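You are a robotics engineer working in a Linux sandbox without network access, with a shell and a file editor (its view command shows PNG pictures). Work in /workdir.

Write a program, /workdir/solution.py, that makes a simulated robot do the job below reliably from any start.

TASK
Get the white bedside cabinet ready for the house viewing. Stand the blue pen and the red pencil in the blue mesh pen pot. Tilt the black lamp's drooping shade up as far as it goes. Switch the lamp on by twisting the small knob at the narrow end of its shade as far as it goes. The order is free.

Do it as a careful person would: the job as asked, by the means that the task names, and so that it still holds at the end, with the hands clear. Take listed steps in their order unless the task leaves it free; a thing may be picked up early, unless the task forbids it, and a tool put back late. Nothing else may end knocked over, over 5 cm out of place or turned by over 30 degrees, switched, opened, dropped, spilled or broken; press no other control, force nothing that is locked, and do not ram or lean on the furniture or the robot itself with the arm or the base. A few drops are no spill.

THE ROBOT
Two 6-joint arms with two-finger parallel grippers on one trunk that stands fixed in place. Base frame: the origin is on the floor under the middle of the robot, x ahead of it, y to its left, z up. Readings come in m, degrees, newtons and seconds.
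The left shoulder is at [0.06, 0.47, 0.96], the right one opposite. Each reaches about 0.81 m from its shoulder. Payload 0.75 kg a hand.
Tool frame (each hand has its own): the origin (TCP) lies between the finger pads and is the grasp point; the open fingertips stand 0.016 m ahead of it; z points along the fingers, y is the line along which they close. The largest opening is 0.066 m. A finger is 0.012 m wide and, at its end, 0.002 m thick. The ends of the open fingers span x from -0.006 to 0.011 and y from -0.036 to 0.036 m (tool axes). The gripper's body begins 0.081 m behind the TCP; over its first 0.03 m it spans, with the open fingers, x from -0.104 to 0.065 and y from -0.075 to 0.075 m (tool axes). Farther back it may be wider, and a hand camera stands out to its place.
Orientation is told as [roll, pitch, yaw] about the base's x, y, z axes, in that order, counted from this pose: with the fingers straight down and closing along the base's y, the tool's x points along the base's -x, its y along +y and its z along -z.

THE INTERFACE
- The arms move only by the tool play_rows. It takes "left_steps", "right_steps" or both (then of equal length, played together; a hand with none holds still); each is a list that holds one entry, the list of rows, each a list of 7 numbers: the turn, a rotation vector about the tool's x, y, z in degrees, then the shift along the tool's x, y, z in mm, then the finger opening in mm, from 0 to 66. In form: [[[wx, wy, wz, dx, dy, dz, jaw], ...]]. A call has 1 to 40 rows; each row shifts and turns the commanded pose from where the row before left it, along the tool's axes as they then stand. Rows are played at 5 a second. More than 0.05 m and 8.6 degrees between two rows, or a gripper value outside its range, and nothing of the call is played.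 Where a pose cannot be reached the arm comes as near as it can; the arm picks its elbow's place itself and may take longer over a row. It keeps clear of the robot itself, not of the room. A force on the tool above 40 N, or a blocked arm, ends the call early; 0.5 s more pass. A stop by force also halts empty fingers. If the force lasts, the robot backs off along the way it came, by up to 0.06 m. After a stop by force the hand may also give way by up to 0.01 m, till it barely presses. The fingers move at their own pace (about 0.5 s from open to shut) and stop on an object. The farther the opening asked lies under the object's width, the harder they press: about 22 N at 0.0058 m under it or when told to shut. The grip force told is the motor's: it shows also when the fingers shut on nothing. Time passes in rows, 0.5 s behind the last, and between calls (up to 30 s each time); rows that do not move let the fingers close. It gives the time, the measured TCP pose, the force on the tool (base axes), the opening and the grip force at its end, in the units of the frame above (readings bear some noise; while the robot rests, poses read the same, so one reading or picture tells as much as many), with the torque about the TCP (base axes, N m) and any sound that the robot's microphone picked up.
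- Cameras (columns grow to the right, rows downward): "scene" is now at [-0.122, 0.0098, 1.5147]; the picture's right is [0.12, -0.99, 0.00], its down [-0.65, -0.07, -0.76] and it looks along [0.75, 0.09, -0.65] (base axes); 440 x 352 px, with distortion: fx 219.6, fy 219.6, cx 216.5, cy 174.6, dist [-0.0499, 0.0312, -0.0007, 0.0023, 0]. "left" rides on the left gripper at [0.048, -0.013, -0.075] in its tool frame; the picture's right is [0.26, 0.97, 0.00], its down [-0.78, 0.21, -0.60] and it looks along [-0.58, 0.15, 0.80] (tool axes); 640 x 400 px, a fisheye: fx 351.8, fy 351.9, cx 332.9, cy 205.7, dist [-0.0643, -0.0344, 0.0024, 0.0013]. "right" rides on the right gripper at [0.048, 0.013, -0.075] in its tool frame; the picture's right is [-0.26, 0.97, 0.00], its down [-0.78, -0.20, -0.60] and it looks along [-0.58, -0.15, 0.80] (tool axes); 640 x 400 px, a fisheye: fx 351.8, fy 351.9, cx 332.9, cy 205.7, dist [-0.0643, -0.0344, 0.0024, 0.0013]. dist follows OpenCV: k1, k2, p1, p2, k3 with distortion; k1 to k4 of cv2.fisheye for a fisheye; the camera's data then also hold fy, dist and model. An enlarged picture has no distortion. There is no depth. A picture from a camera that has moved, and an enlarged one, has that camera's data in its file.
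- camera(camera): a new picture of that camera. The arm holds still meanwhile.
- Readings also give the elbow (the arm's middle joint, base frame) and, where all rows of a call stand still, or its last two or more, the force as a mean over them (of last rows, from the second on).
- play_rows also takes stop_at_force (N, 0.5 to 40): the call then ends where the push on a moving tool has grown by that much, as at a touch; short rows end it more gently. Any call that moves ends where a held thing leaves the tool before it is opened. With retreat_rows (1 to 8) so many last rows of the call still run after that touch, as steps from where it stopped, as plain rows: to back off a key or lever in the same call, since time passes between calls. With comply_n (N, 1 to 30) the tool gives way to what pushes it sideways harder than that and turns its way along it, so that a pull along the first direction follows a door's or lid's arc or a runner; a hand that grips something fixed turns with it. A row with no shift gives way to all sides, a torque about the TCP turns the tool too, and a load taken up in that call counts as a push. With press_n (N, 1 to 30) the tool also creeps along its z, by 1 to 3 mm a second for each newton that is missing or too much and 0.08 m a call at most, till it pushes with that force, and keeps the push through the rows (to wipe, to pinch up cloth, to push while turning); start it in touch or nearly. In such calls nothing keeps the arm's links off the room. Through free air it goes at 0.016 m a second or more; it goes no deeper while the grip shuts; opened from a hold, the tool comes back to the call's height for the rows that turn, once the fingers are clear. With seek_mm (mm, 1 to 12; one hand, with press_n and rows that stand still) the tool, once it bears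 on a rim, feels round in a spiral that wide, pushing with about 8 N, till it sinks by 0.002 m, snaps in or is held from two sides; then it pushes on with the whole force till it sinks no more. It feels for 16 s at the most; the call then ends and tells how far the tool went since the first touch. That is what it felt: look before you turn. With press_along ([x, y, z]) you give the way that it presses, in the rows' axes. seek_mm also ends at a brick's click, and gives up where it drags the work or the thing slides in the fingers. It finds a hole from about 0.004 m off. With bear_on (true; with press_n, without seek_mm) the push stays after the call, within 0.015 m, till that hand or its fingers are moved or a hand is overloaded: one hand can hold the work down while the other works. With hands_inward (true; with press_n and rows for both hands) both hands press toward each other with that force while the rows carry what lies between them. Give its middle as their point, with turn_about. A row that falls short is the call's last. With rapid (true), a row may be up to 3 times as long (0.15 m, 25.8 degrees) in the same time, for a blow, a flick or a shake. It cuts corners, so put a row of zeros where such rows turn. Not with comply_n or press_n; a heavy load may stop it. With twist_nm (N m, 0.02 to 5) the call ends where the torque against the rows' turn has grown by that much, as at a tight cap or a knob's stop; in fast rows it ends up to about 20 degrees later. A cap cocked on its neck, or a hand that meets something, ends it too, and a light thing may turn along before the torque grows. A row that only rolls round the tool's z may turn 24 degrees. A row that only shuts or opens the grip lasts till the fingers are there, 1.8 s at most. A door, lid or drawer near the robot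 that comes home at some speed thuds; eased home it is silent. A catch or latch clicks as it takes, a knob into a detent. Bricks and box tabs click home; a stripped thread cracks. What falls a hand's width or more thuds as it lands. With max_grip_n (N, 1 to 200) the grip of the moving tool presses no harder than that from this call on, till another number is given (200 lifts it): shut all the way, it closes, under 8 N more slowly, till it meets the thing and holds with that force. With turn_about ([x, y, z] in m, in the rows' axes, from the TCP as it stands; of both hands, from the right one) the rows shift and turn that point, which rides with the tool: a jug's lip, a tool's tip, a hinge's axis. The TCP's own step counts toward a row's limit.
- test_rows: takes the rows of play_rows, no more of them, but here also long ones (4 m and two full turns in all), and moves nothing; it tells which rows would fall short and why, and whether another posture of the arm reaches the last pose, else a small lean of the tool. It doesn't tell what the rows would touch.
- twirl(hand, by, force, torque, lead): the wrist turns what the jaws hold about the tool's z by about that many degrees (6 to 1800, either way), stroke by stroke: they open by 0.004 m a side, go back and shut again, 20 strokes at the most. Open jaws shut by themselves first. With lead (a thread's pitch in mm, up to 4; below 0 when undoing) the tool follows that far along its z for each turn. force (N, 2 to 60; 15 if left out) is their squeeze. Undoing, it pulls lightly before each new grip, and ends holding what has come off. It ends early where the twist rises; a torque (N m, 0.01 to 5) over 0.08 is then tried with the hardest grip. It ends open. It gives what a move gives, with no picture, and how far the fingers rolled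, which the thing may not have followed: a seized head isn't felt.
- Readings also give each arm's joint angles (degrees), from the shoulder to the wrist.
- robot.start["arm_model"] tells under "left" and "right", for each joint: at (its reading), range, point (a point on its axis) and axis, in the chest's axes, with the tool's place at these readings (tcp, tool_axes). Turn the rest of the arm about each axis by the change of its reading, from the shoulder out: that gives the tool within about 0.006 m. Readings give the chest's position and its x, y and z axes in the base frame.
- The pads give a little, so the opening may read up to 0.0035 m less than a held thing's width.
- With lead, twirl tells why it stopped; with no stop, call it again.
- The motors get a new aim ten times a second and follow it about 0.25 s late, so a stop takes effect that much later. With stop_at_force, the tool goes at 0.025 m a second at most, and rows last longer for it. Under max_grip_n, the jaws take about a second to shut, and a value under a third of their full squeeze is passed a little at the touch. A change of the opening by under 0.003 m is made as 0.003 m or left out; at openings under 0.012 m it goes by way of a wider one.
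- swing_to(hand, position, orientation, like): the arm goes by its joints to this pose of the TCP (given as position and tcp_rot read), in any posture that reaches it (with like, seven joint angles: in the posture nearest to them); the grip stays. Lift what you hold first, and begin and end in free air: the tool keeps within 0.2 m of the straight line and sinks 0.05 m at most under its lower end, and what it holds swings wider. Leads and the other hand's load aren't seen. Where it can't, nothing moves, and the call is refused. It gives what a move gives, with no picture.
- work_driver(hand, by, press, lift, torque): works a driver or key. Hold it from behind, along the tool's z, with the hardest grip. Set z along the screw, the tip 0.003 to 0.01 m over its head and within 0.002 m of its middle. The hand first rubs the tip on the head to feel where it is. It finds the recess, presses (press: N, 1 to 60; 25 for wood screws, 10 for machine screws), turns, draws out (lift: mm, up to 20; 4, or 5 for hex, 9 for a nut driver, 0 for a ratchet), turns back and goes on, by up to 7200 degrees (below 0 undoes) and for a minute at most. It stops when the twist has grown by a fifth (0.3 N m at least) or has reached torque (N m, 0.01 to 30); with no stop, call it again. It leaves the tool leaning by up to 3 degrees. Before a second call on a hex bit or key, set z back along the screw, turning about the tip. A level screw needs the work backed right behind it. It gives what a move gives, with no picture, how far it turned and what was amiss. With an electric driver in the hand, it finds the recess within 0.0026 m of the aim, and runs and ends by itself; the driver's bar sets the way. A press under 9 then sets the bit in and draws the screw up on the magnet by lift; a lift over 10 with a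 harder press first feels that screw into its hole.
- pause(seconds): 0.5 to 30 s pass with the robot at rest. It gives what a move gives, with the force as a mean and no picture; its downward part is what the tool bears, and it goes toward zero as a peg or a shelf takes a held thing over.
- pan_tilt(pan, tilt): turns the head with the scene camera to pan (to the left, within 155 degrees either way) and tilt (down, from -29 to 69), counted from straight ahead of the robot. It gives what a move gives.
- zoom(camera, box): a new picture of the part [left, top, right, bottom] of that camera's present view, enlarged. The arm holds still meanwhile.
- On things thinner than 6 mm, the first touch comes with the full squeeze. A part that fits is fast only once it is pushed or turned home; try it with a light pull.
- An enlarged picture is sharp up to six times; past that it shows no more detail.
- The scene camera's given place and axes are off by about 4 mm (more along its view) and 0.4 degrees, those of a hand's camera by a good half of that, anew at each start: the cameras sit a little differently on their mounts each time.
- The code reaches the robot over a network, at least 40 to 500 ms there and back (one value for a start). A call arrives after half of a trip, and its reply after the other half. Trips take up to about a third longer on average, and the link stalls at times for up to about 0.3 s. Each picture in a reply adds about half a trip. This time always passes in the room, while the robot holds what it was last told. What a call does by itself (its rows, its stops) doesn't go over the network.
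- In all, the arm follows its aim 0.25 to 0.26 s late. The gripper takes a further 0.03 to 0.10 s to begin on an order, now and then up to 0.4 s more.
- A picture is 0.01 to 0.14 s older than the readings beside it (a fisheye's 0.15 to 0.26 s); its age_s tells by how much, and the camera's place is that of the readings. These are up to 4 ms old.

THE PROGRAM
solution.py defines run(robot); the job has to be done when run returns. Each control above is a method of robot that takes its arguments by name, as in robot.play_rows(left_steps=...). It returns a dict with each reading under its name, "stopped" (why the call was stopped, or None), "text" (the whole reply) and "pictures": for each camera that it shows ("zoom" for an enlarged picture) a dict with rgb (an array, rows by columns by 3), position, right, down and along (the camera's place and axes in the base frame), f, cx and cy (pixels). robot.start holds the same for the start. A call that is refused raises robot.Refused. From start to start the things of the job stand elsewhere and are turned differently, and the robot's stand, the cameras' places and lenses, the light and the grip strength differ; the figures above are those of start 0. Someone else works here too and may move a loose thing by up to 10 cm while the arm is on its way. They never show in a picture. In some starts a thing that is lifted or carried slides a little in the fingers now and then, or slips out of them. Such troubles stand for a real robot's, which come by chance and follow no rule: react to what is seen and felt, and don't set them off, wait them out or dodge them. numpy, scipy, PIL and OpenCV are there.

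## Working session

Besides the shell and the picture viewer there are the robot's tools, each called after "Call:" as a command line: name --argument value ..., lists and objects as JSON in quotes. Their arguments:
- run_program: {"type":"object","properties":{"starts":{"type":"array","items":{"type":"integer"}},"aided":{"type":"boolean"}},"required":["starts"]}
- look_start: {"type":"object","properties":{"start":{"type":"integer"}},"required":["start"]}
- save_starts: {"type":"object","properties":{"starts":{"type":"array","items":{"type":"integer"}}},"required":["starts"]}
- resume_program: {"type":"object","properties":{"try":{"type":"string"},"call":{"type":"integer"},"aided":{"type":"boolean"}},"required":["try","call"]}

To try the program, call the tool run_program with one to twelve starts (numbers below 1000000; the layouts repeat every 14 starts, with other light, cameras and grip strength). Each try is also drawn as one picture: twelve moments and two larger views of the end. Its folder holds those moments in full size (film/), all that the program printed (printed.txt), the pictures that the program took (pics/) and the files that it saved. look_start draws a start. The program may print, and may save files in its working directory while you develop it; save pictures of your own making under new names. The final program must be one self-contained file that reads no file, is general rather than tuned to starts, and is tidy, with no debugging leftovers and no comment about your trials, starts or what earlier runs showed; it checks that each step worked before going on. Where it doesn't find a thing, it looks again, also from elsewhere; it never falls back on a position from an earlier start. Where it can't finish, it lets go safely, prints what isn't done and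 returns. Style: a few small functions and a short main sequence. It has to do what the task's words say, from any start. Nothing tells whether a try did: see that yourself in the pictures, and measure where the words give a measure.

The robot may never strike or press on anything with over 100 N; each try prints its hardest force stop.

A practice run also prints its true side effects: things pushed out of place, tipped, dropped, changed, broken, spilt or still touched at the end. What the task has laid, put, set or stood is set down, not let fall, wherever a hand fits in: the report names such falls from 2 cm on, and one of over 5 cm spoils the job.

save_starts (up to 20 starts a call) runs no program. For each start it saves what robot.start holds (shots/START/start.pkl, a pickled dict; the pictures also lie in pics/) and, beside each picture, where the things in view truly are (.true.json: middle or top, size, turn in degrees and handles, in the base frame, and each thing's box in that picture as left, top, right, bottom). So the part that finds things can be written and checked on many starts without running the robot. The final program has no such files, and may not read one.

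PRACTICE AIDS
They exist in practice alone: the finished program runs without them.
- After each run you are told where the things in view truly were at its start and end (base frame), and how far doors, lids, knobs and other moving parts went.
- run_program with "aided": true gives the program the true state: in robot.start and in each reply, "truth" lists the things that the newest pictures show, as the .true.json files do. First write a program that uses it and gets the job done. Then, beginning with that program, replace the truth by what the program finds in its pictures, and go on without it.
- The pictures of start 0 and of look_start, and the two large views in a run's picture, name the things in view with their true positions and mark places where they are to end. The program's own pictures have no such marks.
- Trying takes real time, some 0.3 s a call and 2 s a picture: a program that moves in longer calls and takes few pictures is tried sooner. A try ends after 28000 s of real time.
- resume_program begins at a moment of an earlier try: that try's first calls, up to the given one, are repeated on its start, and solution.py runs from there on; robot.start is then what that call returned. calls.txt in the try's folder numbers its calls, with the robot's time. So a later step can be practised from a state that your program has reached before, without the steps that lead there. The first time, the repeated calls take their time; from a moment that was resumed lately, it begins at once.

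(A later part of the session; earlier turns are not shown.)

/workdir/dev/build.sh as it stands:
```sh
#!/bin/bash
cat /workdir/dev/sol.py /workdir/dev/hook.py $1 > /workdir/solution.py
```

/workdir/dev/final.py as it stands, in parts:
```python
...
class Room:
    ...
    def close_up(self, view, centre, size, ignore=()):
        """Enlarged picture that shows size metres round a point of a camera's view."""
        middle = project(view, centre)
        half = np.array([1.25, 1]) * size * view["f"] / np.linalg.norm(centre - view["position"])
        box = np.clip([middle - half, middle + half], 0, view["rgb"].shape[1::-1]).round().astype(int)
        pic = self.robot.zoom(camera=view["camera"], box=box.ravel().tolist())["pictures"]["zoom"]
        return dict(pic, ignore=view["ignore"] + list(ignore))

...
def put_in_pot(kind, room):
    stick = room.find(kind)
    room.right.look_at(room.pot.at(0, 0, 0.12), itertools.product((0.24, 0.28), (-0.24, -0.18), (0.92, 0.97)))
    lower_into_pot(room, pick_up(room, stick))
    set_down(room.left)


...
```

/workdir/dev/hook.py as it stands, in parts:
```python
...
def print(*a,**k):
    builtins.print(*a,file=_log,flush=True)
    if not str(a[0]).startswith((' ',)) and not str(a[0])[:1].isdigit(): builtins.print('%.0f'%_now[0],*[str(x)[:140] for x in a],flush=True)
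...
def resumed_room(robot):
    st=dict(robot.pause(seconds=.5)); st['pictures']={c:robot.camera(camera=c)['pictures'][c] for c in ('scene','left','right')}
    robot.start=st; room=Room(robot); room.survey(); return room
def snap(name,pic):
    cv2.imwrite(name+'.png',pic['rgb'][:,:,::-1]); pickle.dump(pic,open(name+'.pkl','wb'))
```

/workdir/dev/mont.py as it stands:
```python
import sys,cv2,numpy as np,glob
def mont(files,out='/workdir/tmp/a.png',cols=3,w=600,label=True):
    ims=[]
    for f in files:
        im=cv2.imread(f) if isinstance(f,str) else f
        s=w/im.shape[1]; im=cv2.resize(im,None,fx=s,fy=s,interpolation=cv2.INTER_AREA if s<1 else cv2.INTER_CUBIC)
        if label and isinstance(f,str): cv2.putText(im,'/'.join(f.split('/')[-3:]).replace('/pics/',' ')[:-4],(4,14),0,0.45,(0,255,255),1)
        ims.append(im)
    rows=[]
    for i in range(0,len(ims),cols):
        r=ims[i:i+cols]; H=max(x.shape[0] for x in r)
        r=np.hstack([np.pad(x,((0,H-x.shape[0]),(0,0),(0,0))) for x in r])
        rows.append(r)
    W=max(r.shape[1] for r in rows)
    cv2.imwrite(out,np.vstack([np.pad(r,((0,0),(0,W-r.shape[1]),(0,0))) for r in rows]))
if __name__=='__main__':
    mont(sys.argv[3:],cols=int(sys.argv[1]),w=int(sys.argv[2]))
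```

View /workdir/tmp/a.png

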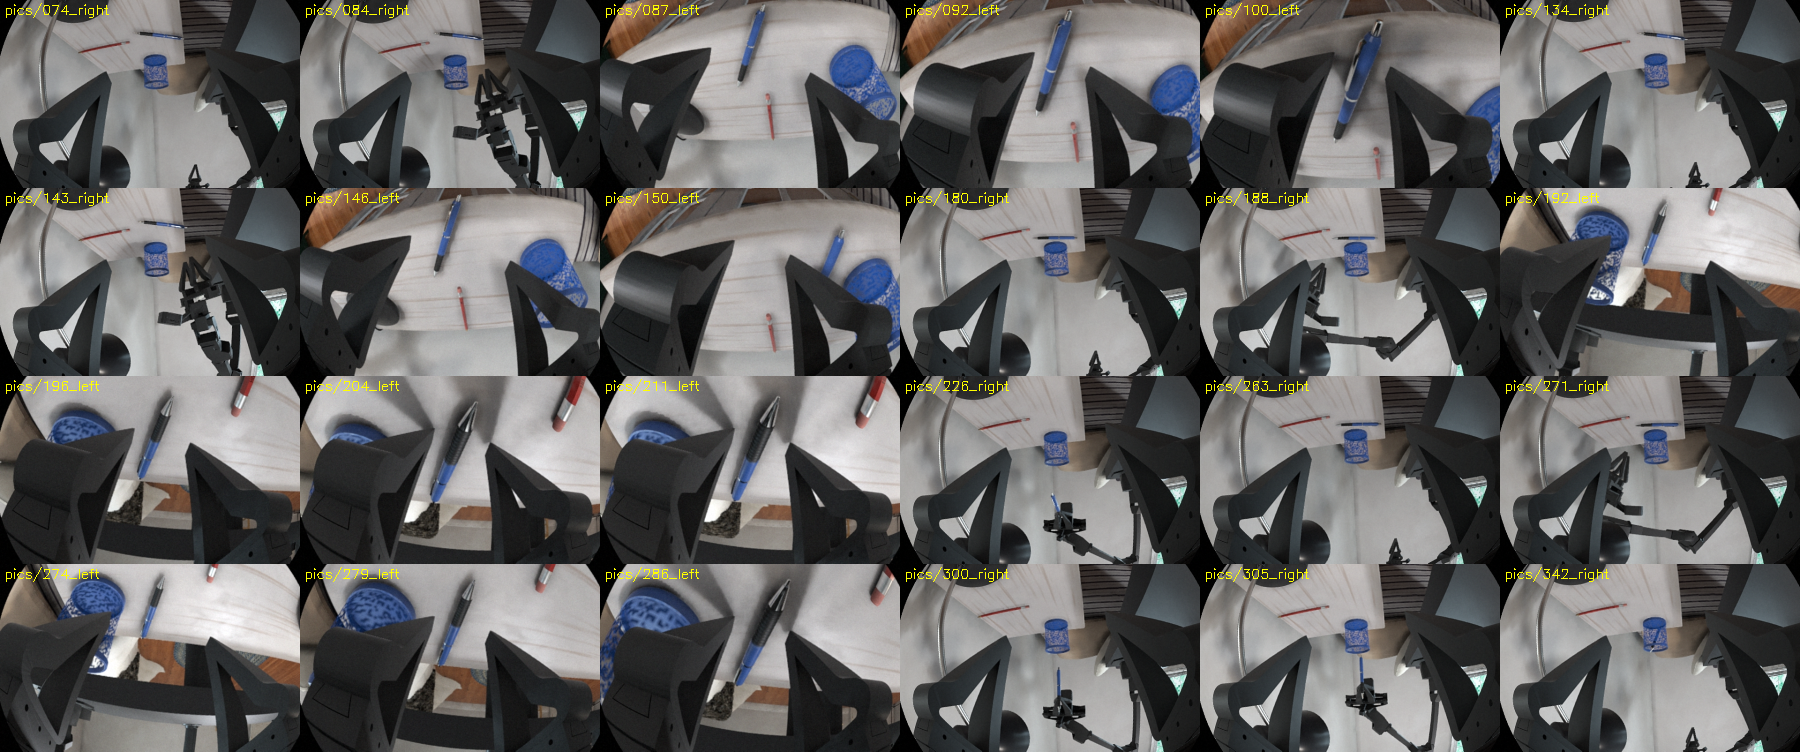

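Call:
run_program --starts '[70012,70013,70014,70015,70016,70017,70018,70019,70020,70021,70022,70023]'

```text
start 70012: the program ran to its end; ended at 478 s after 332 calls; force stops 0; side effects: none; picture: runs/035_start70012/film.png
truly, at the start (base frame, m): pen middle [0.389, 0.158, 0.725], turned 89.0 degrees; pen pot middle [0.562, 0.271, 0.769], turned -159.0 degrees; pencil middle [0.335, 0.039, 0.724], turned 161.0 degrees; lamp shade middle [0.447, -0.001, 0.986], turned to -28.0 degrees (shut -30.0, open 35.0); lamp switch middle [0.454, -0.053, 1.063], turned to -0.0 degrees (shut 0.0, open 90.0); desk lamp middle [0.46, -0.095, 0.871], turned -82.0 degrees
truly, at the end (base frame, m): pen middle [0.558, 0.266, 0.783], turned -20.0 degrees; pen pot middle [0.554, 0.273, 0.769], turned -162.0 degrees; pencil middle [0.571, 0.272, 0.796], turned -21.0 degrees; lamp shade middle [0.461, 0.001, 1.047], turned to 35.0 degrees (shut -30.0, open 35.0)
truly, parts that move: lamp shade turns from -30 (shut) to 35 (open) degrees: -28 at the start, -28.3 to 35 on the way, 35 at the end; lamp switch turns from 0 (shut) to 90 (open) degrees: -0 at the start, -0 to 90 on the way, 90 at the end; cabinet left door turns from 0 (shut) to 105 (open) degrees: 0 at the start, 0 to 0 on the way, 0 at the end; tide pools book cover turns from 0 (shut) to 180 (open) degrees: -0 at the start, -0 to -0 on the way, -0 at the end; cabinet right door turns from 0 (shut) to 105 (open) degrees: 0 at the start, 0 to 0 on the way, 0 at the end
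standing the pen in the pot: the left hand does not see the pen where it was
All done.

start 70013: the program ran to its end; ended at 401 s after 290 calls; force stops 0; side effects: none; picture: runs/035_start70013/film.png
truly, at the start (base frame, m): pen middle [0.421, 0.257, 0.725], turned -130.0 degrees; pen pot middle [0.547, 0.213, 0.769], turned 128.0 degrees; pencil middle [0.333, 0.079, 0.724], turned 23.0 degrees; lamp shade middle [0.447, -0.001, 0.986], turned to -28.0 degrees (shut -30.0, open 35.0); lamp switch middle [0.454, -0.053, 1.063], turned to -0.0 degrees (shut 0.0, open 90.0); desk lamp middle [0.46, -0.095, 0.871], turned -82.0 degrees
truly, at the end (base frame, m): pen middle [0.548, 0.205, 0.782], turned -44.0 degrees; pen pot middle [0.546, 0.213, 0.769], turned 128.0 degrees; pencil middle [0.562, 0.206, 0.797], turned -51.0 degrees; lamp shade middle [0.466, 0.003, 1.047], turned to 34.8 degrees (shut -30.0, open 35.0)
truly, parts that move: lamp shade turns from -30 (shut) to 35 (open) degrees: -28 at the start, -28.3 to 35 on the way, 34.8 at the end; lamp switch turns from 0 (shut) to 90 (open) degrees: -0 at the start, -0 to 90 on the way, 90 at the end; cabinet left door turns from 0 (shut) to 105 (open) degrees: 0 at the start, 0 to 0 on the way, 0 at the end; tide pools book cover turns from 0 (shut) to 180 (open) degrees: -0 at the start, -0 to -0 on the way, -0 at the end; cabinet right door turns from 0 (shut) to 105 (open) degrees: 0 at the start, 0 to 0 on the way, 0 at the end
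All done.

start 70014: the program ran to its end; ended at 455 s after 306 calls; force stops 0; side effects: none; picture: runs/035_start70014/film.png
truly, at the start (base frame, m): pen middle [0.35, 0.306, 0.725], turned -23.0 degrees; pen pot middle [0.538, 0.269, 0.769], turned 44.0 degrees; pencil middle [0.438, 0.101, 0.724], turned -16.0 degrees; lamp shade middle [0.447, -0.001, 0.986], turned to -28.0 degrees (shut -30.0, open 35.0); lamp switch middle [0.454, -0.053, 1.063], turned to -0.0 degrees (shut 0.0, open 90.0); desk lamp middle [0.46, -0.095, 0.871], turned -82.0 degrees
truly, at the end (base frame, m): pen middle [0.535, 0.262, 0.782], turned 126.0 degrees; pen pot middle [0.536, 0.269, 0.769], turned 44.0 degrees; pencil middle [0.551, 0.26, 0.795], turned 122.0 degrees; lamp shade middle [0.463, 0.002, 1.047], turned to 34.3 degrees (shut -30.0, open 35.0)
truly, parts that move: lamp shade turns from -30 (shut) to 35 (open) degrees: -28 at the start, -28.3 to 35 on the way, 34.3 at the end; lamp switch turns from 0 (shut) to 90 (open) degrees: -0 at the start, -0 to 90 on the way, 90 at the end; cabinet left door turns from 0 (shut) to 105 (open) degrees: 0 at the start, 0 to 0 on the way, 0 at the end; tide pools book cover turns from 0 (shut) to 180 (open) degrees: -0 at the start, -0 to -0 on the way, -0 at the end; cabinet right door turns from 0 (shut) to 105 (open) degrees: 0 at the start, 0 to 0 on the way, 0 at the end
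All done.

start 70015: the program ran to its end; ended at 464 s after 288 calls; force stops 0; side effects: none; picture: runs/035_start70015/film.png
truly, at the start (base frame, m): pen middle [0.48, 0.162, 0.725], turned 139.0 degrees; pen pot middle [0.432, 0.329, 0.769], turned -108.0 degrees; pencil middle [0.344, 0.049, 0.724], turned -92.0 degrees; lamp shade middle [0.447, 0.049, 0.986], turned to -28.0 degrees (shut -30.0, open 35.0); chest-side window middle [0.666, -0.695, 1.165], slid to -0.0 (shut 0.0, open 0.5)
truly, at the end (base frame, m): pen middle [0.431, 0.323, 0.784], turned -69.0 degrees; pen pot middle [0.432, 0.329, 0.769], turned -108.0 degrees; pencil middle [0.446, 0.316, 0.797], turned 99.0 degrees; lamp shade middle [0.466, 0.052, 1.046], turned to 34.3 degrees (shut -30.0, open 35.0)
truly, parts that move: lamp shade turns from -30 (shut) to 35 (open) degrees: -28 at the start, -28.3 to 35 on the way, 34.3 at the end; chest-side window slides from 0 (shut) to 500 (open) mm: -0 at the start, -0 to -0 on the way, -0 at the end; lamp switch turns from 0 (shut) to 90 (open) degrees: -0 at the start, -0 to 90 on the way, 90 at the end; tide pools book cover turns from 0 (shut) to 180 (open) degrees: -0 at the start, -0 to -0 on the way, -0 at the end; cabinet left door turns from 0 (shut) to 105 (open) degrees: 0 at the start, 0 to 0 on the way, 0 at the end; cabinet right door turns from 0 (shut) to 105 (open) degrees: 0 at the start, 0 to 0 on the way, 0 at the end
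All done.

start 70016: the program ran to its end; ended at 636 s after 342 calls; force stops 0; side effects: none; picture: runs/035_start70016/film.png
truly, at the start (base frame, m): pen middle [0.376, 0.212, 0.725], turned 33.0 degrees; pen pot middle [0.566, 0.203, 0.769], turned -145.0 degrees; pencil middle [0.559, 0.108, 0.724], turned 168.0 degrees; lamp shade middle [0.497, -0.001, 0.986], turned to -28.0 degrees (shut -30.0, open 35.0); lamp switch middle [0.504, -0.053, 1.063], turned to -0.0 degrees (shut 0.0, open 90.0)
truly, at the end (base frame, m): pen middle [0.566, 0.182, 0.791], turned 109.0 degrees; pen pot middle [0.566, 0.203, 0.769], turned -144.0 degrees; pencil middle [0.573, 0.189, 0.796], turned -70.0 degrees; lamp shade middle [0.515, 0.003, 1.047], turned to 34.7 degrees (shut -30.0, open 35.0)
truly, parts that move: lamp shade turns from -30 (shut) to 35 (open) degrees: -28 at the start, -28.4 to 35 on the way, 34.7 at the end; lamp switch turns from 0 (shut) to 90 (open) degrees: -0 at the start, -0 to 90 on the way, 90 at the end; tide pools book cover turns from 0 (shut) to 180 (open) degrees: -0 at the start, -0 to -0 on the way, -0 at the end; cabinet left door turns from 0 (shut) to 105 (open) degrees: 0 at the start, 0 to 0 on the way, 0 at the end; cabinet right door turns from 0 (shut) to 105 (open) degrees: 0 at the start, 0 to 0 on the way, 0 at the end
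standing the pen in the pot: the left hand does not see the pen where it was
All done.

start 70017: the program ran to its end; ended at 417 s after 285 calls; force stops 0; side effects: none; picture: runs/035_start70017/film.png
truly, at the start (base frame, m): pen middle [0.314, 0.139, 0.725], turned 37.0 degrees; pen pot middle [0.398, 0.305, 0.769], turned -179.0 degrees; pencil middle [0.535, 0.112, 0.724], turned -65.0 degrees; lamp shade middle [0.447, -0.001, 0.986], turned to -28.0 degrees (shut -30.0, open 35.0); lamp switch middle [0.454, -0.053, 1.063], turned to -0.0 degrees (shut 0.0, open 90.0); desk lamp middle [0.46, -0.095, 0.871], turned -82.0 degrees
truly, at the end (base frame, m): pen middle [0.395, 0.297, 0.784], turned -56.0 degrees; pen pot middle [0.397, 0.305, 0.769], turned -179.0 degrees; pencil middle [0.411, 0.294, 0.796], turned 114.0 degrees; lamp shade middle [0.467, 0.003, 1.047], turned to 34.8 degrees (shut -30.0, open 35.0)
truly, parts that move: lamp shade turns from -30 (shut) to 35 (open) degrees: -28 at the start, -28.3 to 35 on the way, 34.8 at the end; lamp switch turns from 0 (shut) to 90 (open) degrees: -0 at the start, -0 to 90 on the way, 90 at the end; cabinet left door turns from 0 (shut) to 105 (open) degrees: 0 at the start, 0 to 0 on the way, 0 at the end; tide pools book cover turns from 0 (shut) to 180 (open) degrees: -0 at the start, -0 to -0 on the way, -0 at the end; cabinet right door turns from 0 (shut) to 105 (open) degrees: 0 at the start, 0 to 0 on the way, 0 at the end
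All done.

start 70018: the program ran to its end; ended at 513 s after 323 calls; force stops 0; side effects: none; picture: runs/035_start70018/film.png
truly, at the start (base frame, m): pen middle [0.316, 0.212, 0.725], turned -139.0 degrees; pen pot middle [0.544, 0.207, 0.769], turned -84.0 degrees; pencil middle [0.354, 0.067, 0.724], turned 19.0 degrees; lamp shade middle [0.447, -0.001, 0.986], turned to -28.0 degrees (shut -30.0, open 35.0); lamp switch middle [0.454, -0.053, 1.063], turned to -0.0 degrees (shut 0.0, open 90.0); desk lamp middle [0.46, -0.095, 0.871], turned -82.0 degrees
truly, at the end (base frame, m): pen middle [0.542, 0.186, 0.791], turned -75.0 degrees; pen pot middle [0.542, 0.208, 0.769], turned -83.0 degrees; pencil middle [0.553, 0.196, 0.795], turned 119.0 degrees; lamp shade middle [0.467, 0.001, 1.047], turned to 34.8 degrees (shut -30.0, open 35.0)
truly, parts that move: lamp shade turns from -30 (shut) to 35 (open) degrees: -28 at the start, -28.3 to 35 on the way, 34.8 at the end; lamp switch turns from 0 (shut) to 90 (open) degrees: -0 at the start, -0 to 90 on the way, 90 at the end; cabinet left door turns from 0 (shut) to 105 (open) degrees: 0 at the start, 0 to 0 on the way, 0 at the end; tide pools book cover turns from 0 (shut) to 180 (open) degrees: -0 at the start, -0 to -0 on the way, -0 at the end; cabinet right door turns from 0 (shut) to 105 (open) degrees: 0 at the start, 0 to 0 on the way, 0 at the end
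standing the pen in the pot: the left hand does not see the pen where it was
All done.

start 70019: the program ran to its end; ended at 432 s after 302 calls; force stops 0; side effects: none; picture: runs/035_start70019/film.png
truly, at the start (base frame, m): pen middle [0.34, 0.121, 0.725], turned 119.0 degrees; pen pot middle [0.408, 0.267, 0.769], turned 179.0 degrees; pencil middle [0.557, 0.085, 0.724], turned 108.0 degrees; lamp shade middle [0.447, -0.001, 0.986], turned to -28.0 degrees (shut -30.0, open 35.0); lamp switch middle [0.454, -0.053, 1.063], turned to -0.0 degrees (shut 0.0, open 90.0); desk lamp middle [0.46, -0.095, 0.871], turned -82.0 degrees
truly, at the end (base frame, m): pen middle [0.409, 0.261, 0.784], turned -57.0 degrees; pen pot middle [0.408, 0.267, 0.769], turned 179.0 degrees; pencil middle [0.43, 0.255, 0.801], turned -83.0 degrees; lamp shade middle [0.469, 0.002, 1.047], turned to 34.9 degrees (shut -30.0, open 35.0)
truly, parts that move: lamp shade turns from -30 (shut) to 35 (open) degrees: -28 at the start, -28.3 to 35 on the way, 34.9 at the end; lamp switch turns from 0 (shut) to 90 (open) degrees: -0 at the start, -0 to 90 on the way, 90 at the end; tide pools book cover turns from 0 (shut) to 180 (open) degrees: -0 at the start, -0 to -0 on the way, -0 at the end; cabinet left door turns from 0 (shut) to 105 (open) degrees: 0 at the start, 0 to 0 on the way, 0 at the end; cabinet right door turns from 0 (shut) to 105 (open) degrees: 0 at the start, 0 to 0 on the way, 0 at the end
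All done.

start 70020: the program ran to its end; ended at 397 s after 279 calls; force stops 0; side effects: none; picture: runs/035_start70020/film.png
truly, at the start (base frame, m): pen middle [0.332, 0.113, 0.725], turned -26.0 degrees; pen pot middle [0.374, 0.268, 0.769], turned 60.0 degrees; pencil middle [0.506, 0.122, 0.724], turned -3.0 degrees; lamp shade middle [0.447, -0.001, 0.986], turned to -28.0 degrees (shut -30.0, open 35.0); lamp switch middle [0.454, -0.053, 1.063], turned to -0.0 degrees (shut 0.0, open 90.0); desk lamp middle [0.46, -0.095, 0.871], turned -82.0 degrees
truly, at the end (base frame, m): pen middle [0.375, 0.263, 0.782], turned 113.0 degrees; pen pot middle [0.373, 0.268, 0.769], turned 60.0 degrees; pencil middle [0.389, 0.258, 0.796], turned 109.0 degrees; lamp shade middle [0.462, 0.001, 1.047], turned to 34.9 degrees (shut -30.0, open 35.0)
truly, parts that move: lamp shade turns from -30 (shut) to 35 (open) degrees: -28 at the start, -28.3 to 35 on the way, 34.9 at the end; lamp switch turns from 0 (shut) to 90 (open) degrees: -0 at the start, -0 to 90 on the way, 90 at the end; tide pools book cover turns from 0 (shut) to 180 (open) degrees: -0 at the start, -0 to -0 on the way, -0 at the end; cabinet left door turns from 0 (shut) to 105 (open) degrees: 0 at the start, 0 to 0 on the way, 0 at the end; cabinet right door turns from 0 (shut) to 105 (open) degrees: 0 at the start, 0 to 0 on the way, 0 at the end
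All done.

start 70021: the program ran to its end; ended at 507 s after 330 calls; force stops 0; side effects: none; picture: runs/035_start70021/film.png
truly, at the start (base frame, m): pen middle [0.36, 0.333, 0.725], turned 63.0 degrees; pen pot middle [0.489, 0.134, 0.769], turned 17.0 degrees; pencil middle [0.363, 0.165, 0.724], turned -100.0 degrees; lamp shade middle [0.447, 0.049, 0.986], turned to -28.0 degrees (shut -30.0, open 35.0); lamp switch middle [0.454, -0.003, 1.063], turned to -0.0 degrees (shut 0.0, open 90.0); desk lamp middle [0.46, -0.045, 0.871], turned -82.0 degrees
truly, at the end (base frame, m): pen middle [0.49, 0.13, 0.782], turned 106.0 degrees; pen pot middle [0.488, 0.135, 0.769], turned 18.0 degrees; pencil middle [0.504, 0.123, 0.797], turned 104.0 degrees; lamp shade middle [0.46, 0.054, 1.047], turned to 34.5 degrees (shut -30.0, open 35.0)
truly, parts that move: lamp shade turns from -30 (shut) to 35 (open) degrees: -28 at the start, -28.3 to 35 on the way, 34.5 at the end; lamp switch turns from 0 (shut) to 90 (open) degrees: -0 at the start, -0 to 90 on the way, 90 at the end; cabinet left door turns from 0 (shut) to 105 (open) degrees: 0 at the start, 0 to 0 on the way, 0 at the end; tide pools book cover turns from 0 (shut) to 180 (open) degrees: -0 at the start, -0 to -0 on the way, -0 at the end; cabinet right door turns from 0 (shut) to 105 (open) degrees: 0 at the start, 0 to 0 on the way, 0 at the end
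standing the pen in the pot: the left hand does not see the pen where it was
All done.

start 70022: the program ran to its end; ended at 775 s after 579 calls; force stops 0; side effects: none; picture: runs/035_start70022/film.png
truly, at the start (base frame, m): pen middle [0.403, 0.232, 0.725], turned -26.0 degrees; pen pot middle [0.536, 0.256, 0.769], turned -15.0 degrees; pencil middle [0.582, 0.065, 0.724], turned 157.0 degrees; lamp shade middle [0.497, -0.001, 0.986], turned to -28.0 degrees (shut -30.0, open 35.0); lamp switch middle [0.504, -0.053, 1.063], turned to -0.0 degrees (shut 0.0, open 90.0)
truly, at the end (base frame, m): pen middle [0.368, 0.246, 0.726], turned -25.0 degrees; pen pot middle [0.536, 0.256, 0.769], turned -15.0 degrees; pencil middle [0.544, 0.24, 0.796], turned -88.0 degrees; lamp shade middle [0.518, 0.003, 1.047], turned to 34.9 degrees (shut -30.0, open 35.0)
truly, parts that move: lamp shade turns from -30 (shut) to 35 (open) degrees: -28 at the start, -28.3 to 35 on the way, 34.9 at the end; lamp switch turns from 0 (shut) to 90 (open) degrees: -0 at the start, -0 to 90 on the way, 90 at the end; tide pools book cover turns from 0 (shut) to 180 (open) degrees: -0 at the start, -0 to -0 on the way, -0 at the end; cabinet left door turns from 0 (shut) to 105 (open) degrees: 0 at the start, 0 to 0 on the way, 0 at the end; cabinet right door turns from 0 (shut) to 105 (open) degrees: 0 at the start, 0 to 0 on the way, 0 at the end
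standing the pen in the pot: stopped in row 1 (left hand): the held thing left the tool; the commanded pose is now the measured one
standing the pen in the pot: the left hand does not see the pen where it was
standing the pen in the pot: the left hand does not see the pen where it was
standing the pen in the pot: the left hand does not see the pen where it was
standing the pen in the pot: the left hand does not see the pen where it was
standing the pen in the pot: the left hand does not see the pen where it was
standing the pen in the pot: the left hand does not see the pen where it was
standing the pen in the pot: the left hand does not see the pen where it was
Not done: standing the pen in the pot

start 70023: the program ran to its end; ended at 454 s after 323 calls; force stops 0; side effects: none; picture: runs/035_start70023/film.png
truly, at the start (base frame, m): pen middle [0.479, 0.152, 0.725], turned -19.0 degrees; pen pot middle [0.349, 0.292, 0.769], turned 41.0 degrees; pencil middle [0.334, 0.059, 0.724], turned 75.0 degrees; lamp shade middle [0.447, -0.001, 0.986], turned to -28.0 degrees (shut -30.0, open 35.0); lamp switch middle [0.454, -0.053, 1.063], turned to -0.0 degrees (shut 0.0, open 90.0); desk lamp middle [0.46, -0.095, 0.871], turned -82.0 degrees
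truly, at the end (base frame, m): pen middle [0.357, 0.189, 0.783], turned -83.0 degrees; pen pot middle [0.357, 0.194, 0.769], turned 38.0 degrees; pencil middle [0.367, 0.18, 0.796], turned 95.0 degrees; lamp shade middle [0.466, 0.003, 1.047], turned to 34.8 degrees (shut -30.0, open 35.0)
truly, parts that move: lamp shade turns from -30 (shut) to 35 (open) degrees: -28 at the start, -28.3 to 35 on the way, 34.8 at the end; lamp switch turns from 0 (shut) to 90 (open) degrees: -0 at the start, -0 to 90 on the way, 90 at the end; tide pools book cover turns from 0 (shut) to 180 (open) degrees: -0 at the start, -0 to -0 on the way, -0 at the end; cabinet left door turns from 0 (shut) to 105 (open) degrees: 0 at the start, 0 to 0 on the way, 0 at the end; cabinet right door turns from 0 (shut) to 105 (open) degrees: 0 at the start, 0 to 0 on the way, 0 at the end
standing the pen in the pot: the pot has been moved
All done.
```

```bash
cd /workdir/runs/035_start70022; grep -v zoom calls.txt | awk '$2>105 && $2<290' | awk '{printf "%s:%d:%s ", $1,$2,substr($4,1,2)}' | cut -c1-1300; echo; ls pics | grep -E "left.png" | tr '\n' ' '; F=$(ls pics/*left.png | sort | sed -n '3,14p'); python3 ../../dev/mont.py 4 400 $F
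```

```text
60:105:pl 61:110:pl 62:111:pl 64:111:ca 66:113:pl 67:113:ca 68:115:pl 69:117:pl 70:118:pl 71:118:ca 72:120:pl 73:121:pl 74:128:pl 75:128:sw 76:128:ca 77:130:pl 78:133:pl 79:134:sw 80:135:pl 81:137:pl 82:139:pl 83:140:pl 84:141:pl 85:142:pl 86:147:pl 87:148:pl 88:152:pl 89:153:pl 100:159:pl 101:164:pl 102:165:pl 104:166:ca 106:167:pl 107:172:pl 108:173:pl 110:174:ca 112:175:pl 113:175:ca 114:177:pl 115:179:pl 116:179:ca 117:181:pl 118:182:pl 119:188:pl 120:189:sw 121:189:ca 122:190:pl 123:191:sw 124:192:pl 125:194:pl 126:195:pl 127:200:pl 128:201:pl 129:203:pl 130:207:pl 131:208:pl 142:214:pl 143:219:pl 144:220:pl 146:220:ca 148:222:pl 149:226:pl 150:227:pl 152:228:ca 154:230:pl 155:230:ca 156:231:pl 157:233:pl 158:234:pl 159:234:ca 160:236:pl 161:243:pl 162:244:sw 163:244:ca 164:245:pl 165:246:sw 166:247:pl 167:249:pl 168:249:pl 169:255:pl 170:256:pl 171:260:pl 172:261:pl 183:267:pl 184:272:pl 185:273:pl 187:273:ca 189:275:pl 190:279:pl 191:280:pl 193:281:ca 195:283:pl 196:283:ca 197:284:pl 198:287:pl 199:288:pl 200:288:ca 

000_left.png 030_left.png 083_left.png 088_left.png 094_left.png 136_left.png 139_left.png 145_left.png 182_left.png 186_left.png 191_left.png 226_left.png 231_left.png 236_left.png 280_left.png 284_left.png 296_left.png 304_left.png 414_left.png 445_left.png 449_left.png 454_left.png 490_left.png 495_left.png 500_left.png 536_left.png 540_left.png 546_left.png 581_left.png 585_left.png 590_left.png 626_left.png 
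```

View /workdir/tmp/a.png

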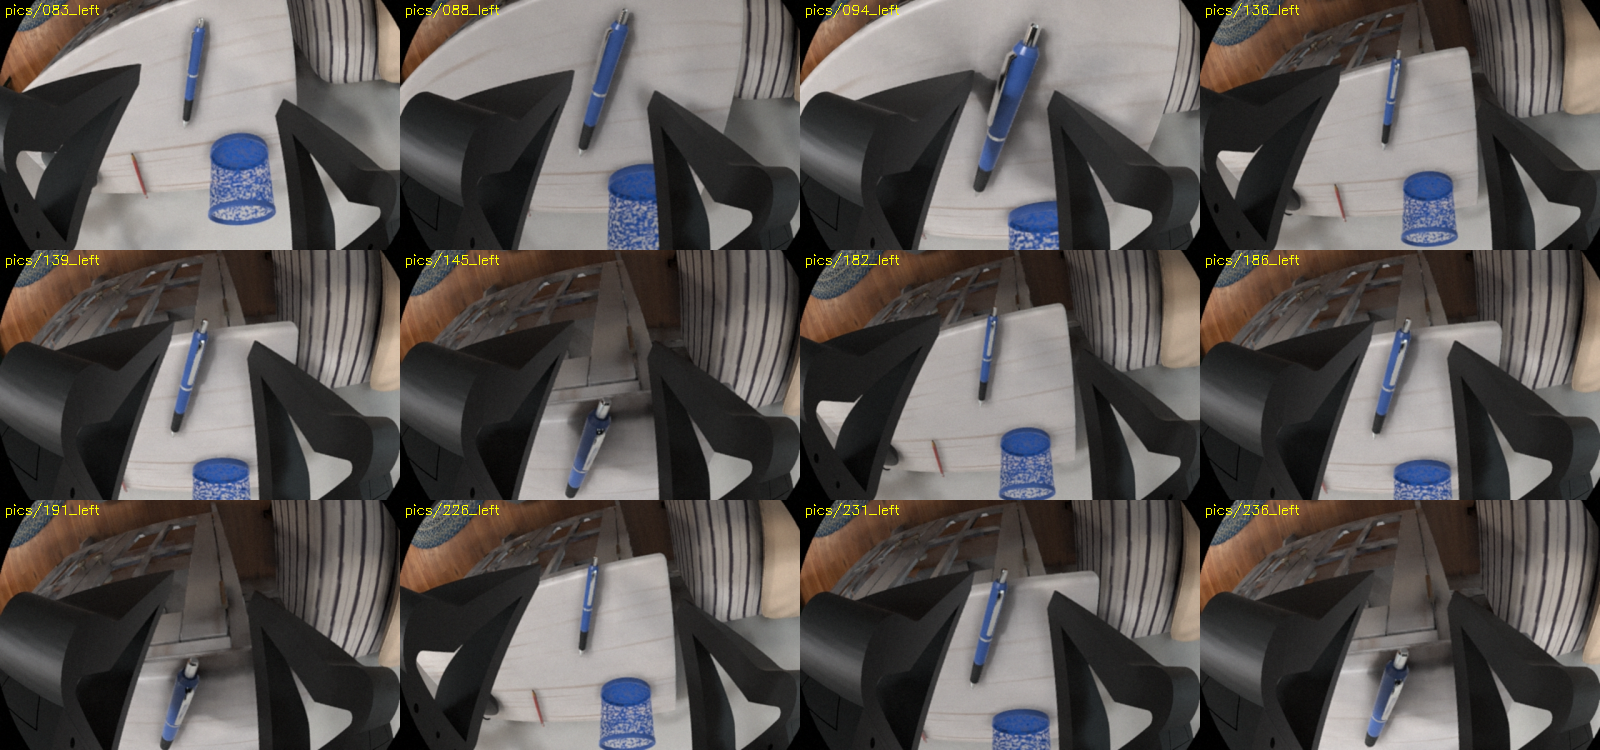

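```bash
cd /workdir/dev; cp final.py final_23of24.py; cat > res1.py <<'E'
def run(robot):
    room = resumed_room(robot); room.lifted.add(Pen); print('  WALL', room.wall)
    snap('top', room.close_up(room.head, room.MIDDLE, 0.3))
    try:
        put_in_pot(Pen, room)
    except Failed as e:
        print('failed', e)
E
./build.sh res1.py
```

```text
(no output)
```

Call:
resume_program --try "035_start70022" --call 89 --aided true

```text
start 70022: the program ran to its end; ended at 193 s after 38 calls; force stops 0; side effects: none; picture: runs/036_start70022/film.png
truly, at the start (base frame, m): pen middle [0.403, 0.232, 0.725], turned -26.0 degrees; pen pot middle [0.536, 0.256, 0.769], turned -15.0 degrees; pencil middle [0.582, 0.065, 0.724], turned 157.0 degrees; lamp shade middle [0.497, -0.001, 0.986], turned to -28.0 degrees (shut -30.0, open 35.0); lamp switch middle [0.504, -0.053, 1.063], turned to -0.0 degrees (shut 0.0, open 90.0)
truly, at the end (base frame, m): pen middle [0.368, 0.246, 0.726], turned -25.0 degrees; pen pot middle [0.536, 0.256, 0.769], turned -15.0 degrees; pencil middle [0.582, 0.065, 0.724], turned 157.0 degrees; lamp shade middle [0.519, 0.003, 1.047], turned to 34.9 degrees (shut -30.0, open 35.0); desk lamp middle [0.518, -0.092, 0.871], turned -90.0 degrees; cabinet left door middle [0.358, 0.165, 0.43], turned to 0.0 degrees (shut 0.0, open 105.0); tide pools book cover middle [0.502, 0.047, 0.445], turned to -0.0 degrees (shut 0.0, open 180.0); book middle [0.5, 0.047, 0.436], turned -90.0 degrees
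truly, parts that move: lamp shade turns from -30 (shut) to 35 (open) degrees: -28 at the start, -28.3 to 35 on the way, 34.9 at the end; lamp switch turns from 0 (shut) to 90 (open) degrees: -0 at the start, -0 to -0 on the way, 0 at the end; tide pools book cover turns from 0 (shut) to 180 (open) degrees: -0 at the start, -0 to -0 on the way, -0 at the end; cabinet left door turns from 0 (shut) to 105 (open) degrees: 0 at the start, 0 to 0 on the way, 0 at the end; cabinet right door turns from 0 (shut) to 105 (open) degrees: 0 at the start, 0 to 0 on the way, 0 at the end
193 failed the left hand does not see the pen where it was
```

```bash
cd /workdir; cat runs/036_start70022/log.txt | head -120; ls runs/036_start70022
```

```text
154.9 l __init__:420<__init__:302 [0.2606 0.4203 1.1267] F [3.2, -2.0, -4.6] o 0.0 q [13, -27, 103, 0, 104, 14]  
     T pen [0.368, 0.246, 0.726] None -25.0 72
     T pen pot [0.536, 0.256, 0.769] None -15.0 0
     T pencil [0.582, 0.065, 0.724] None 157.0 0
     T lamp shade [0.519, 0.003, 1.047] 34.9 None None
     T lamp switch [0.518, -0.089, 1.036] 0.0 None None
154.9 r __init__:420<__init__:302 [ 0.2587 -0.42    1.1252] F [-1.9, 1.3, -7.4] o 0.0658 q [14, -27, 104, 0, 105, 14]  
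  FIT 01 Lamp share 0.91 at [ 0.5158 -0.0834  0.7139] moved mm [11.8 -1.4 -6.1] rot [0.1 1.  1. ] tilt 36.0 cap moved [ 17.3 -33.  -23.9]
  FIT 02 Pot share 0.91 at [0.5313 0.2647 0.7188] moved mm [-0.7  0.7 -1.2] rot [0.2 0.2 0. ] z [ 0.003 -0.004  1.   ]
  WALL 0.6540000000000004
  FIT 03 Pot share 0.91 at [0.5313 0.2647 0.7188] moved mm [ 0.   0.  -1.2] rot [0.2 0.2 0. ] z [ 0.003 -0.003  1.   ]
  FIT 04 Pen share 0.83 at [0.3453 0.2618 0.724 ] moved mm [-0.7 -0.2  0. ] rot [-0.  -0.  -0.4] z [-0.91   0.414 -0.   ]
160.4 r grip:532<look_at:561 [ 0.2587 -0.4203  1.1266] lag [ 0.   0.3 -1.4] [-0.   0.1 -0. ] F [0.0, 0.9, -3.9] o 0.0658 q [14, -27, 103, 0, 105, 14]  
  CHOOSE ((0.28, -0.24, 0.97), 180) cost 0.5 gaps [0.106] joints [[44, 5, 119, 37, 21, -65]]
165.0 r travel:527<look_at:562 [ 0.325  -0.1665  0.9502] lag [-5.9  3.6 -6.1] [0.1 0.8 0.6] F [-0.4, -1.3, 6.5] o 0.0658 q [43, -6, 129, 34, 22, -63]  
     T desk lamp [0.518, -0.092, 0.871] None -90.0 0
166.0 r move:504<travel:528 [ 0.3252 -0.1661  0.9493] lag [-6.1  3.2 -5.2] [0.1 0.8 0.6] F [-0.9, -2.7, 6.4] o 0.0658 q [43, -6, 129, 35, 22, -63]  
167.0 r move:504<travel:528 [ 0.3213 -0.1624  0.9466] lag [-8.2  2.7 -7.8] [0.2 1.3 0.4] F [1.8, 1.5, 5.0] o 0.0658 q [44, -6, 129, 36, 22, -64]  
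  FIT 05 Pot share 0.92 at [0.5312 0.2646 0.7189] moved mm [-0.1 -0.1 -1.1] rot [0.2 0.2 0. ] z [ 0.003 -0.003  1.   ]
  FIT 06 Pot share 0.85 at [0.5077 0.2624 0.6976] moved mm [-23.5  -2.3 -22.4] rot [-3.7 -1.4  0. ] z [-0.024  0.065  0.998]
169.3 l grip:532<hover_over:735 [0.2603 0.4211 1.1282] lag [ 0.3 -0.8 -1.5] [ 0.2  0.3 -0.1] F [3.3, -2.9, 2.4] o 0.036 q [13, -27, 103, 1, 104, 13]  
  CHOOSE (-1, 83, 0) cost 0.7 gaps [0.072 0.035 0.036 0.035] joints [[-40, 10, 126, 3, 37, -18], [-40, 18, 127, 4, 28, -19], [-40, 26, 127, 5, 21, -20], [-40, 33, 126, 8, 14, -22]]
173.7 l travel:527<hover_over:739 [0.2858 0.291  0.8526] lag [-5.1  0.2 -7.5] [ 0.1  0.9 -0.2] F [2.4, 0.0, 6.0] o 0.036 q [40, -2, 137, -4, 38, 19]  
174.7 l move:504<travel:528 [0.2854 0.2908 0.852 ] lag [-4.7  0.4 -6.9] [-0.   0.9 -0.1] F [1.1, 0.5, 6.9] o 0.036 q [40, -2, 137, -4, 38, 19]  
175.7 l move:504<travel:528 [0.2817 0.2901 0.846 ] lag [-5.6  1.4 -7.8] [0.4 1.3 0.3] F [0.7, -2.5, 8.1] o 0.036 q [40, -1, 138, -3, 36, 18]  
  FIT 07 Pot share 0.93 at [0.5312 0.2646 0.7189] moved mm [ 0.1  0.  -1.1] rot [0.2 0.1 0. ] z [ 0.003 -0.003  1.   ]
  FIT 08 Pot share 0.88 at [0.5074 0.2636 0.6982] moved mm [-23.8  -1.  -21.8] rot [-3.6 -1.3  0. ] z [-0.022  0.063  0.998]
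177.9 l grip:532<hover_over:742 [0.2807 0.2907 0.8448] lag [-4.6  0.8 -6.6] [0.3 1.1 0.3] F [1.1, -1.0, 4.5] o 0.0661 q [40, -1, 138, -3, 36, 18]  
  FIT 09 Pen share 0.96 at [0.3538 0.2546 0.7295] moved mm [ 8.5 -7.3  0.5] rot [-0.5 -0.2  5.2] z [-0.944  0.329 -0.008]
179.4 l grip:532<hover_over:744 [0.2805 0.2909 0.8445] lag [-4.4  0.6 -6.3] [0.3 1.1 0.3] F [-0.5, 0.4, 4.6] o 0.036 q [40, -1, 138, -3, 36, 18]  
181.7 l move:504<hover_over:745 [0.2965 0.2778 0.786 ] lag [-2.  -2.6 -5.3] [-0.1  0.5  0.3] F [-8.2, 7.5, 6.0] o 0.036 q [41, 12, 136, -8, 24, 29]  
182.6 l move:504<hover_over:745 [0.295  0.2766 0.7804] lag [-2.4 -4.  -5.1] [-0.3  0.6 -0.2] F [-7.2, 8.4, 5.9] o 0.036 q [41, 14, 136, -8, 24, 29]  
  FIT 10 Pen share 0.78 at [0.3509 0.2537 0.7296] moved mm [-2.9 -0.9  0. ] rot [-0.1 -0.   0.1] z [-0.945  0.327 -0.009]
184.5 l move:504<touch_down:724 [0.2984 0.2757 0.7582] lag [-1.9 -3.2 -5.2] [-0.4  0.5 -0.2] F [-6.6, 7.4, 7.0] o 0.036 q [41, 18, 136, -10, 19, 32]  
185.5 l move:504<touch_down:724 [0.2971 0.2729 0.7533] lag [-2.5 -3.6 -5.5] [-0.4  0.7 -0.1] F [-7.6, 5.9, 7.2] o 0.036 q [42, 20, 135, -10, 18, 32]  
192.3 l press:536<touch_down:725 [0.2977 0.272  0.7168] lag [-3.1 -2.7 31. ] [-0.4  0.8  0.1] F [-5.5, 6.2, 8.2] o 0.036 q [42, 27, 134, -15, 12, 37]  
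193.3 l relax:542<touch_down:726 [0.2948 0.2744 0.7165] lag [ 2.9 -2.4  8.3] [-0.7 -0.9 -0.1] F [6.0, -5.3, -10.6] o 0.036 q [42, 27, 134, -14, 13, 36]  
  FIT 11 Pen share 0.66 at [0.3848 0.2466 0.6999] moved mm [33.9 -7.  -5.1] rot [1.6 4.7 1.3] z [-0.949  0.306  0.078]
  FAILED: the left hand does not see the pen where it was
failed the left hand does not see the pen where it was
calls.txt
film
film.png
fit01.pkl
fit01.png
fit02.pkl
fit02.png
fit03.pkl
fit03.png
fit04.pkl
fit04.png
fit05.pkl
fit05.png
fit06.pkl
fit06.png
fit07.pkl
fit07.png
fit08.pkl
fit08.png
fit09.pkl
fit09.png
fit10.pkl
fit10.png
fit11.pkl
fit11.png
log.txt
pics
printed.txt
solution.py
top.pkl
top.png
```

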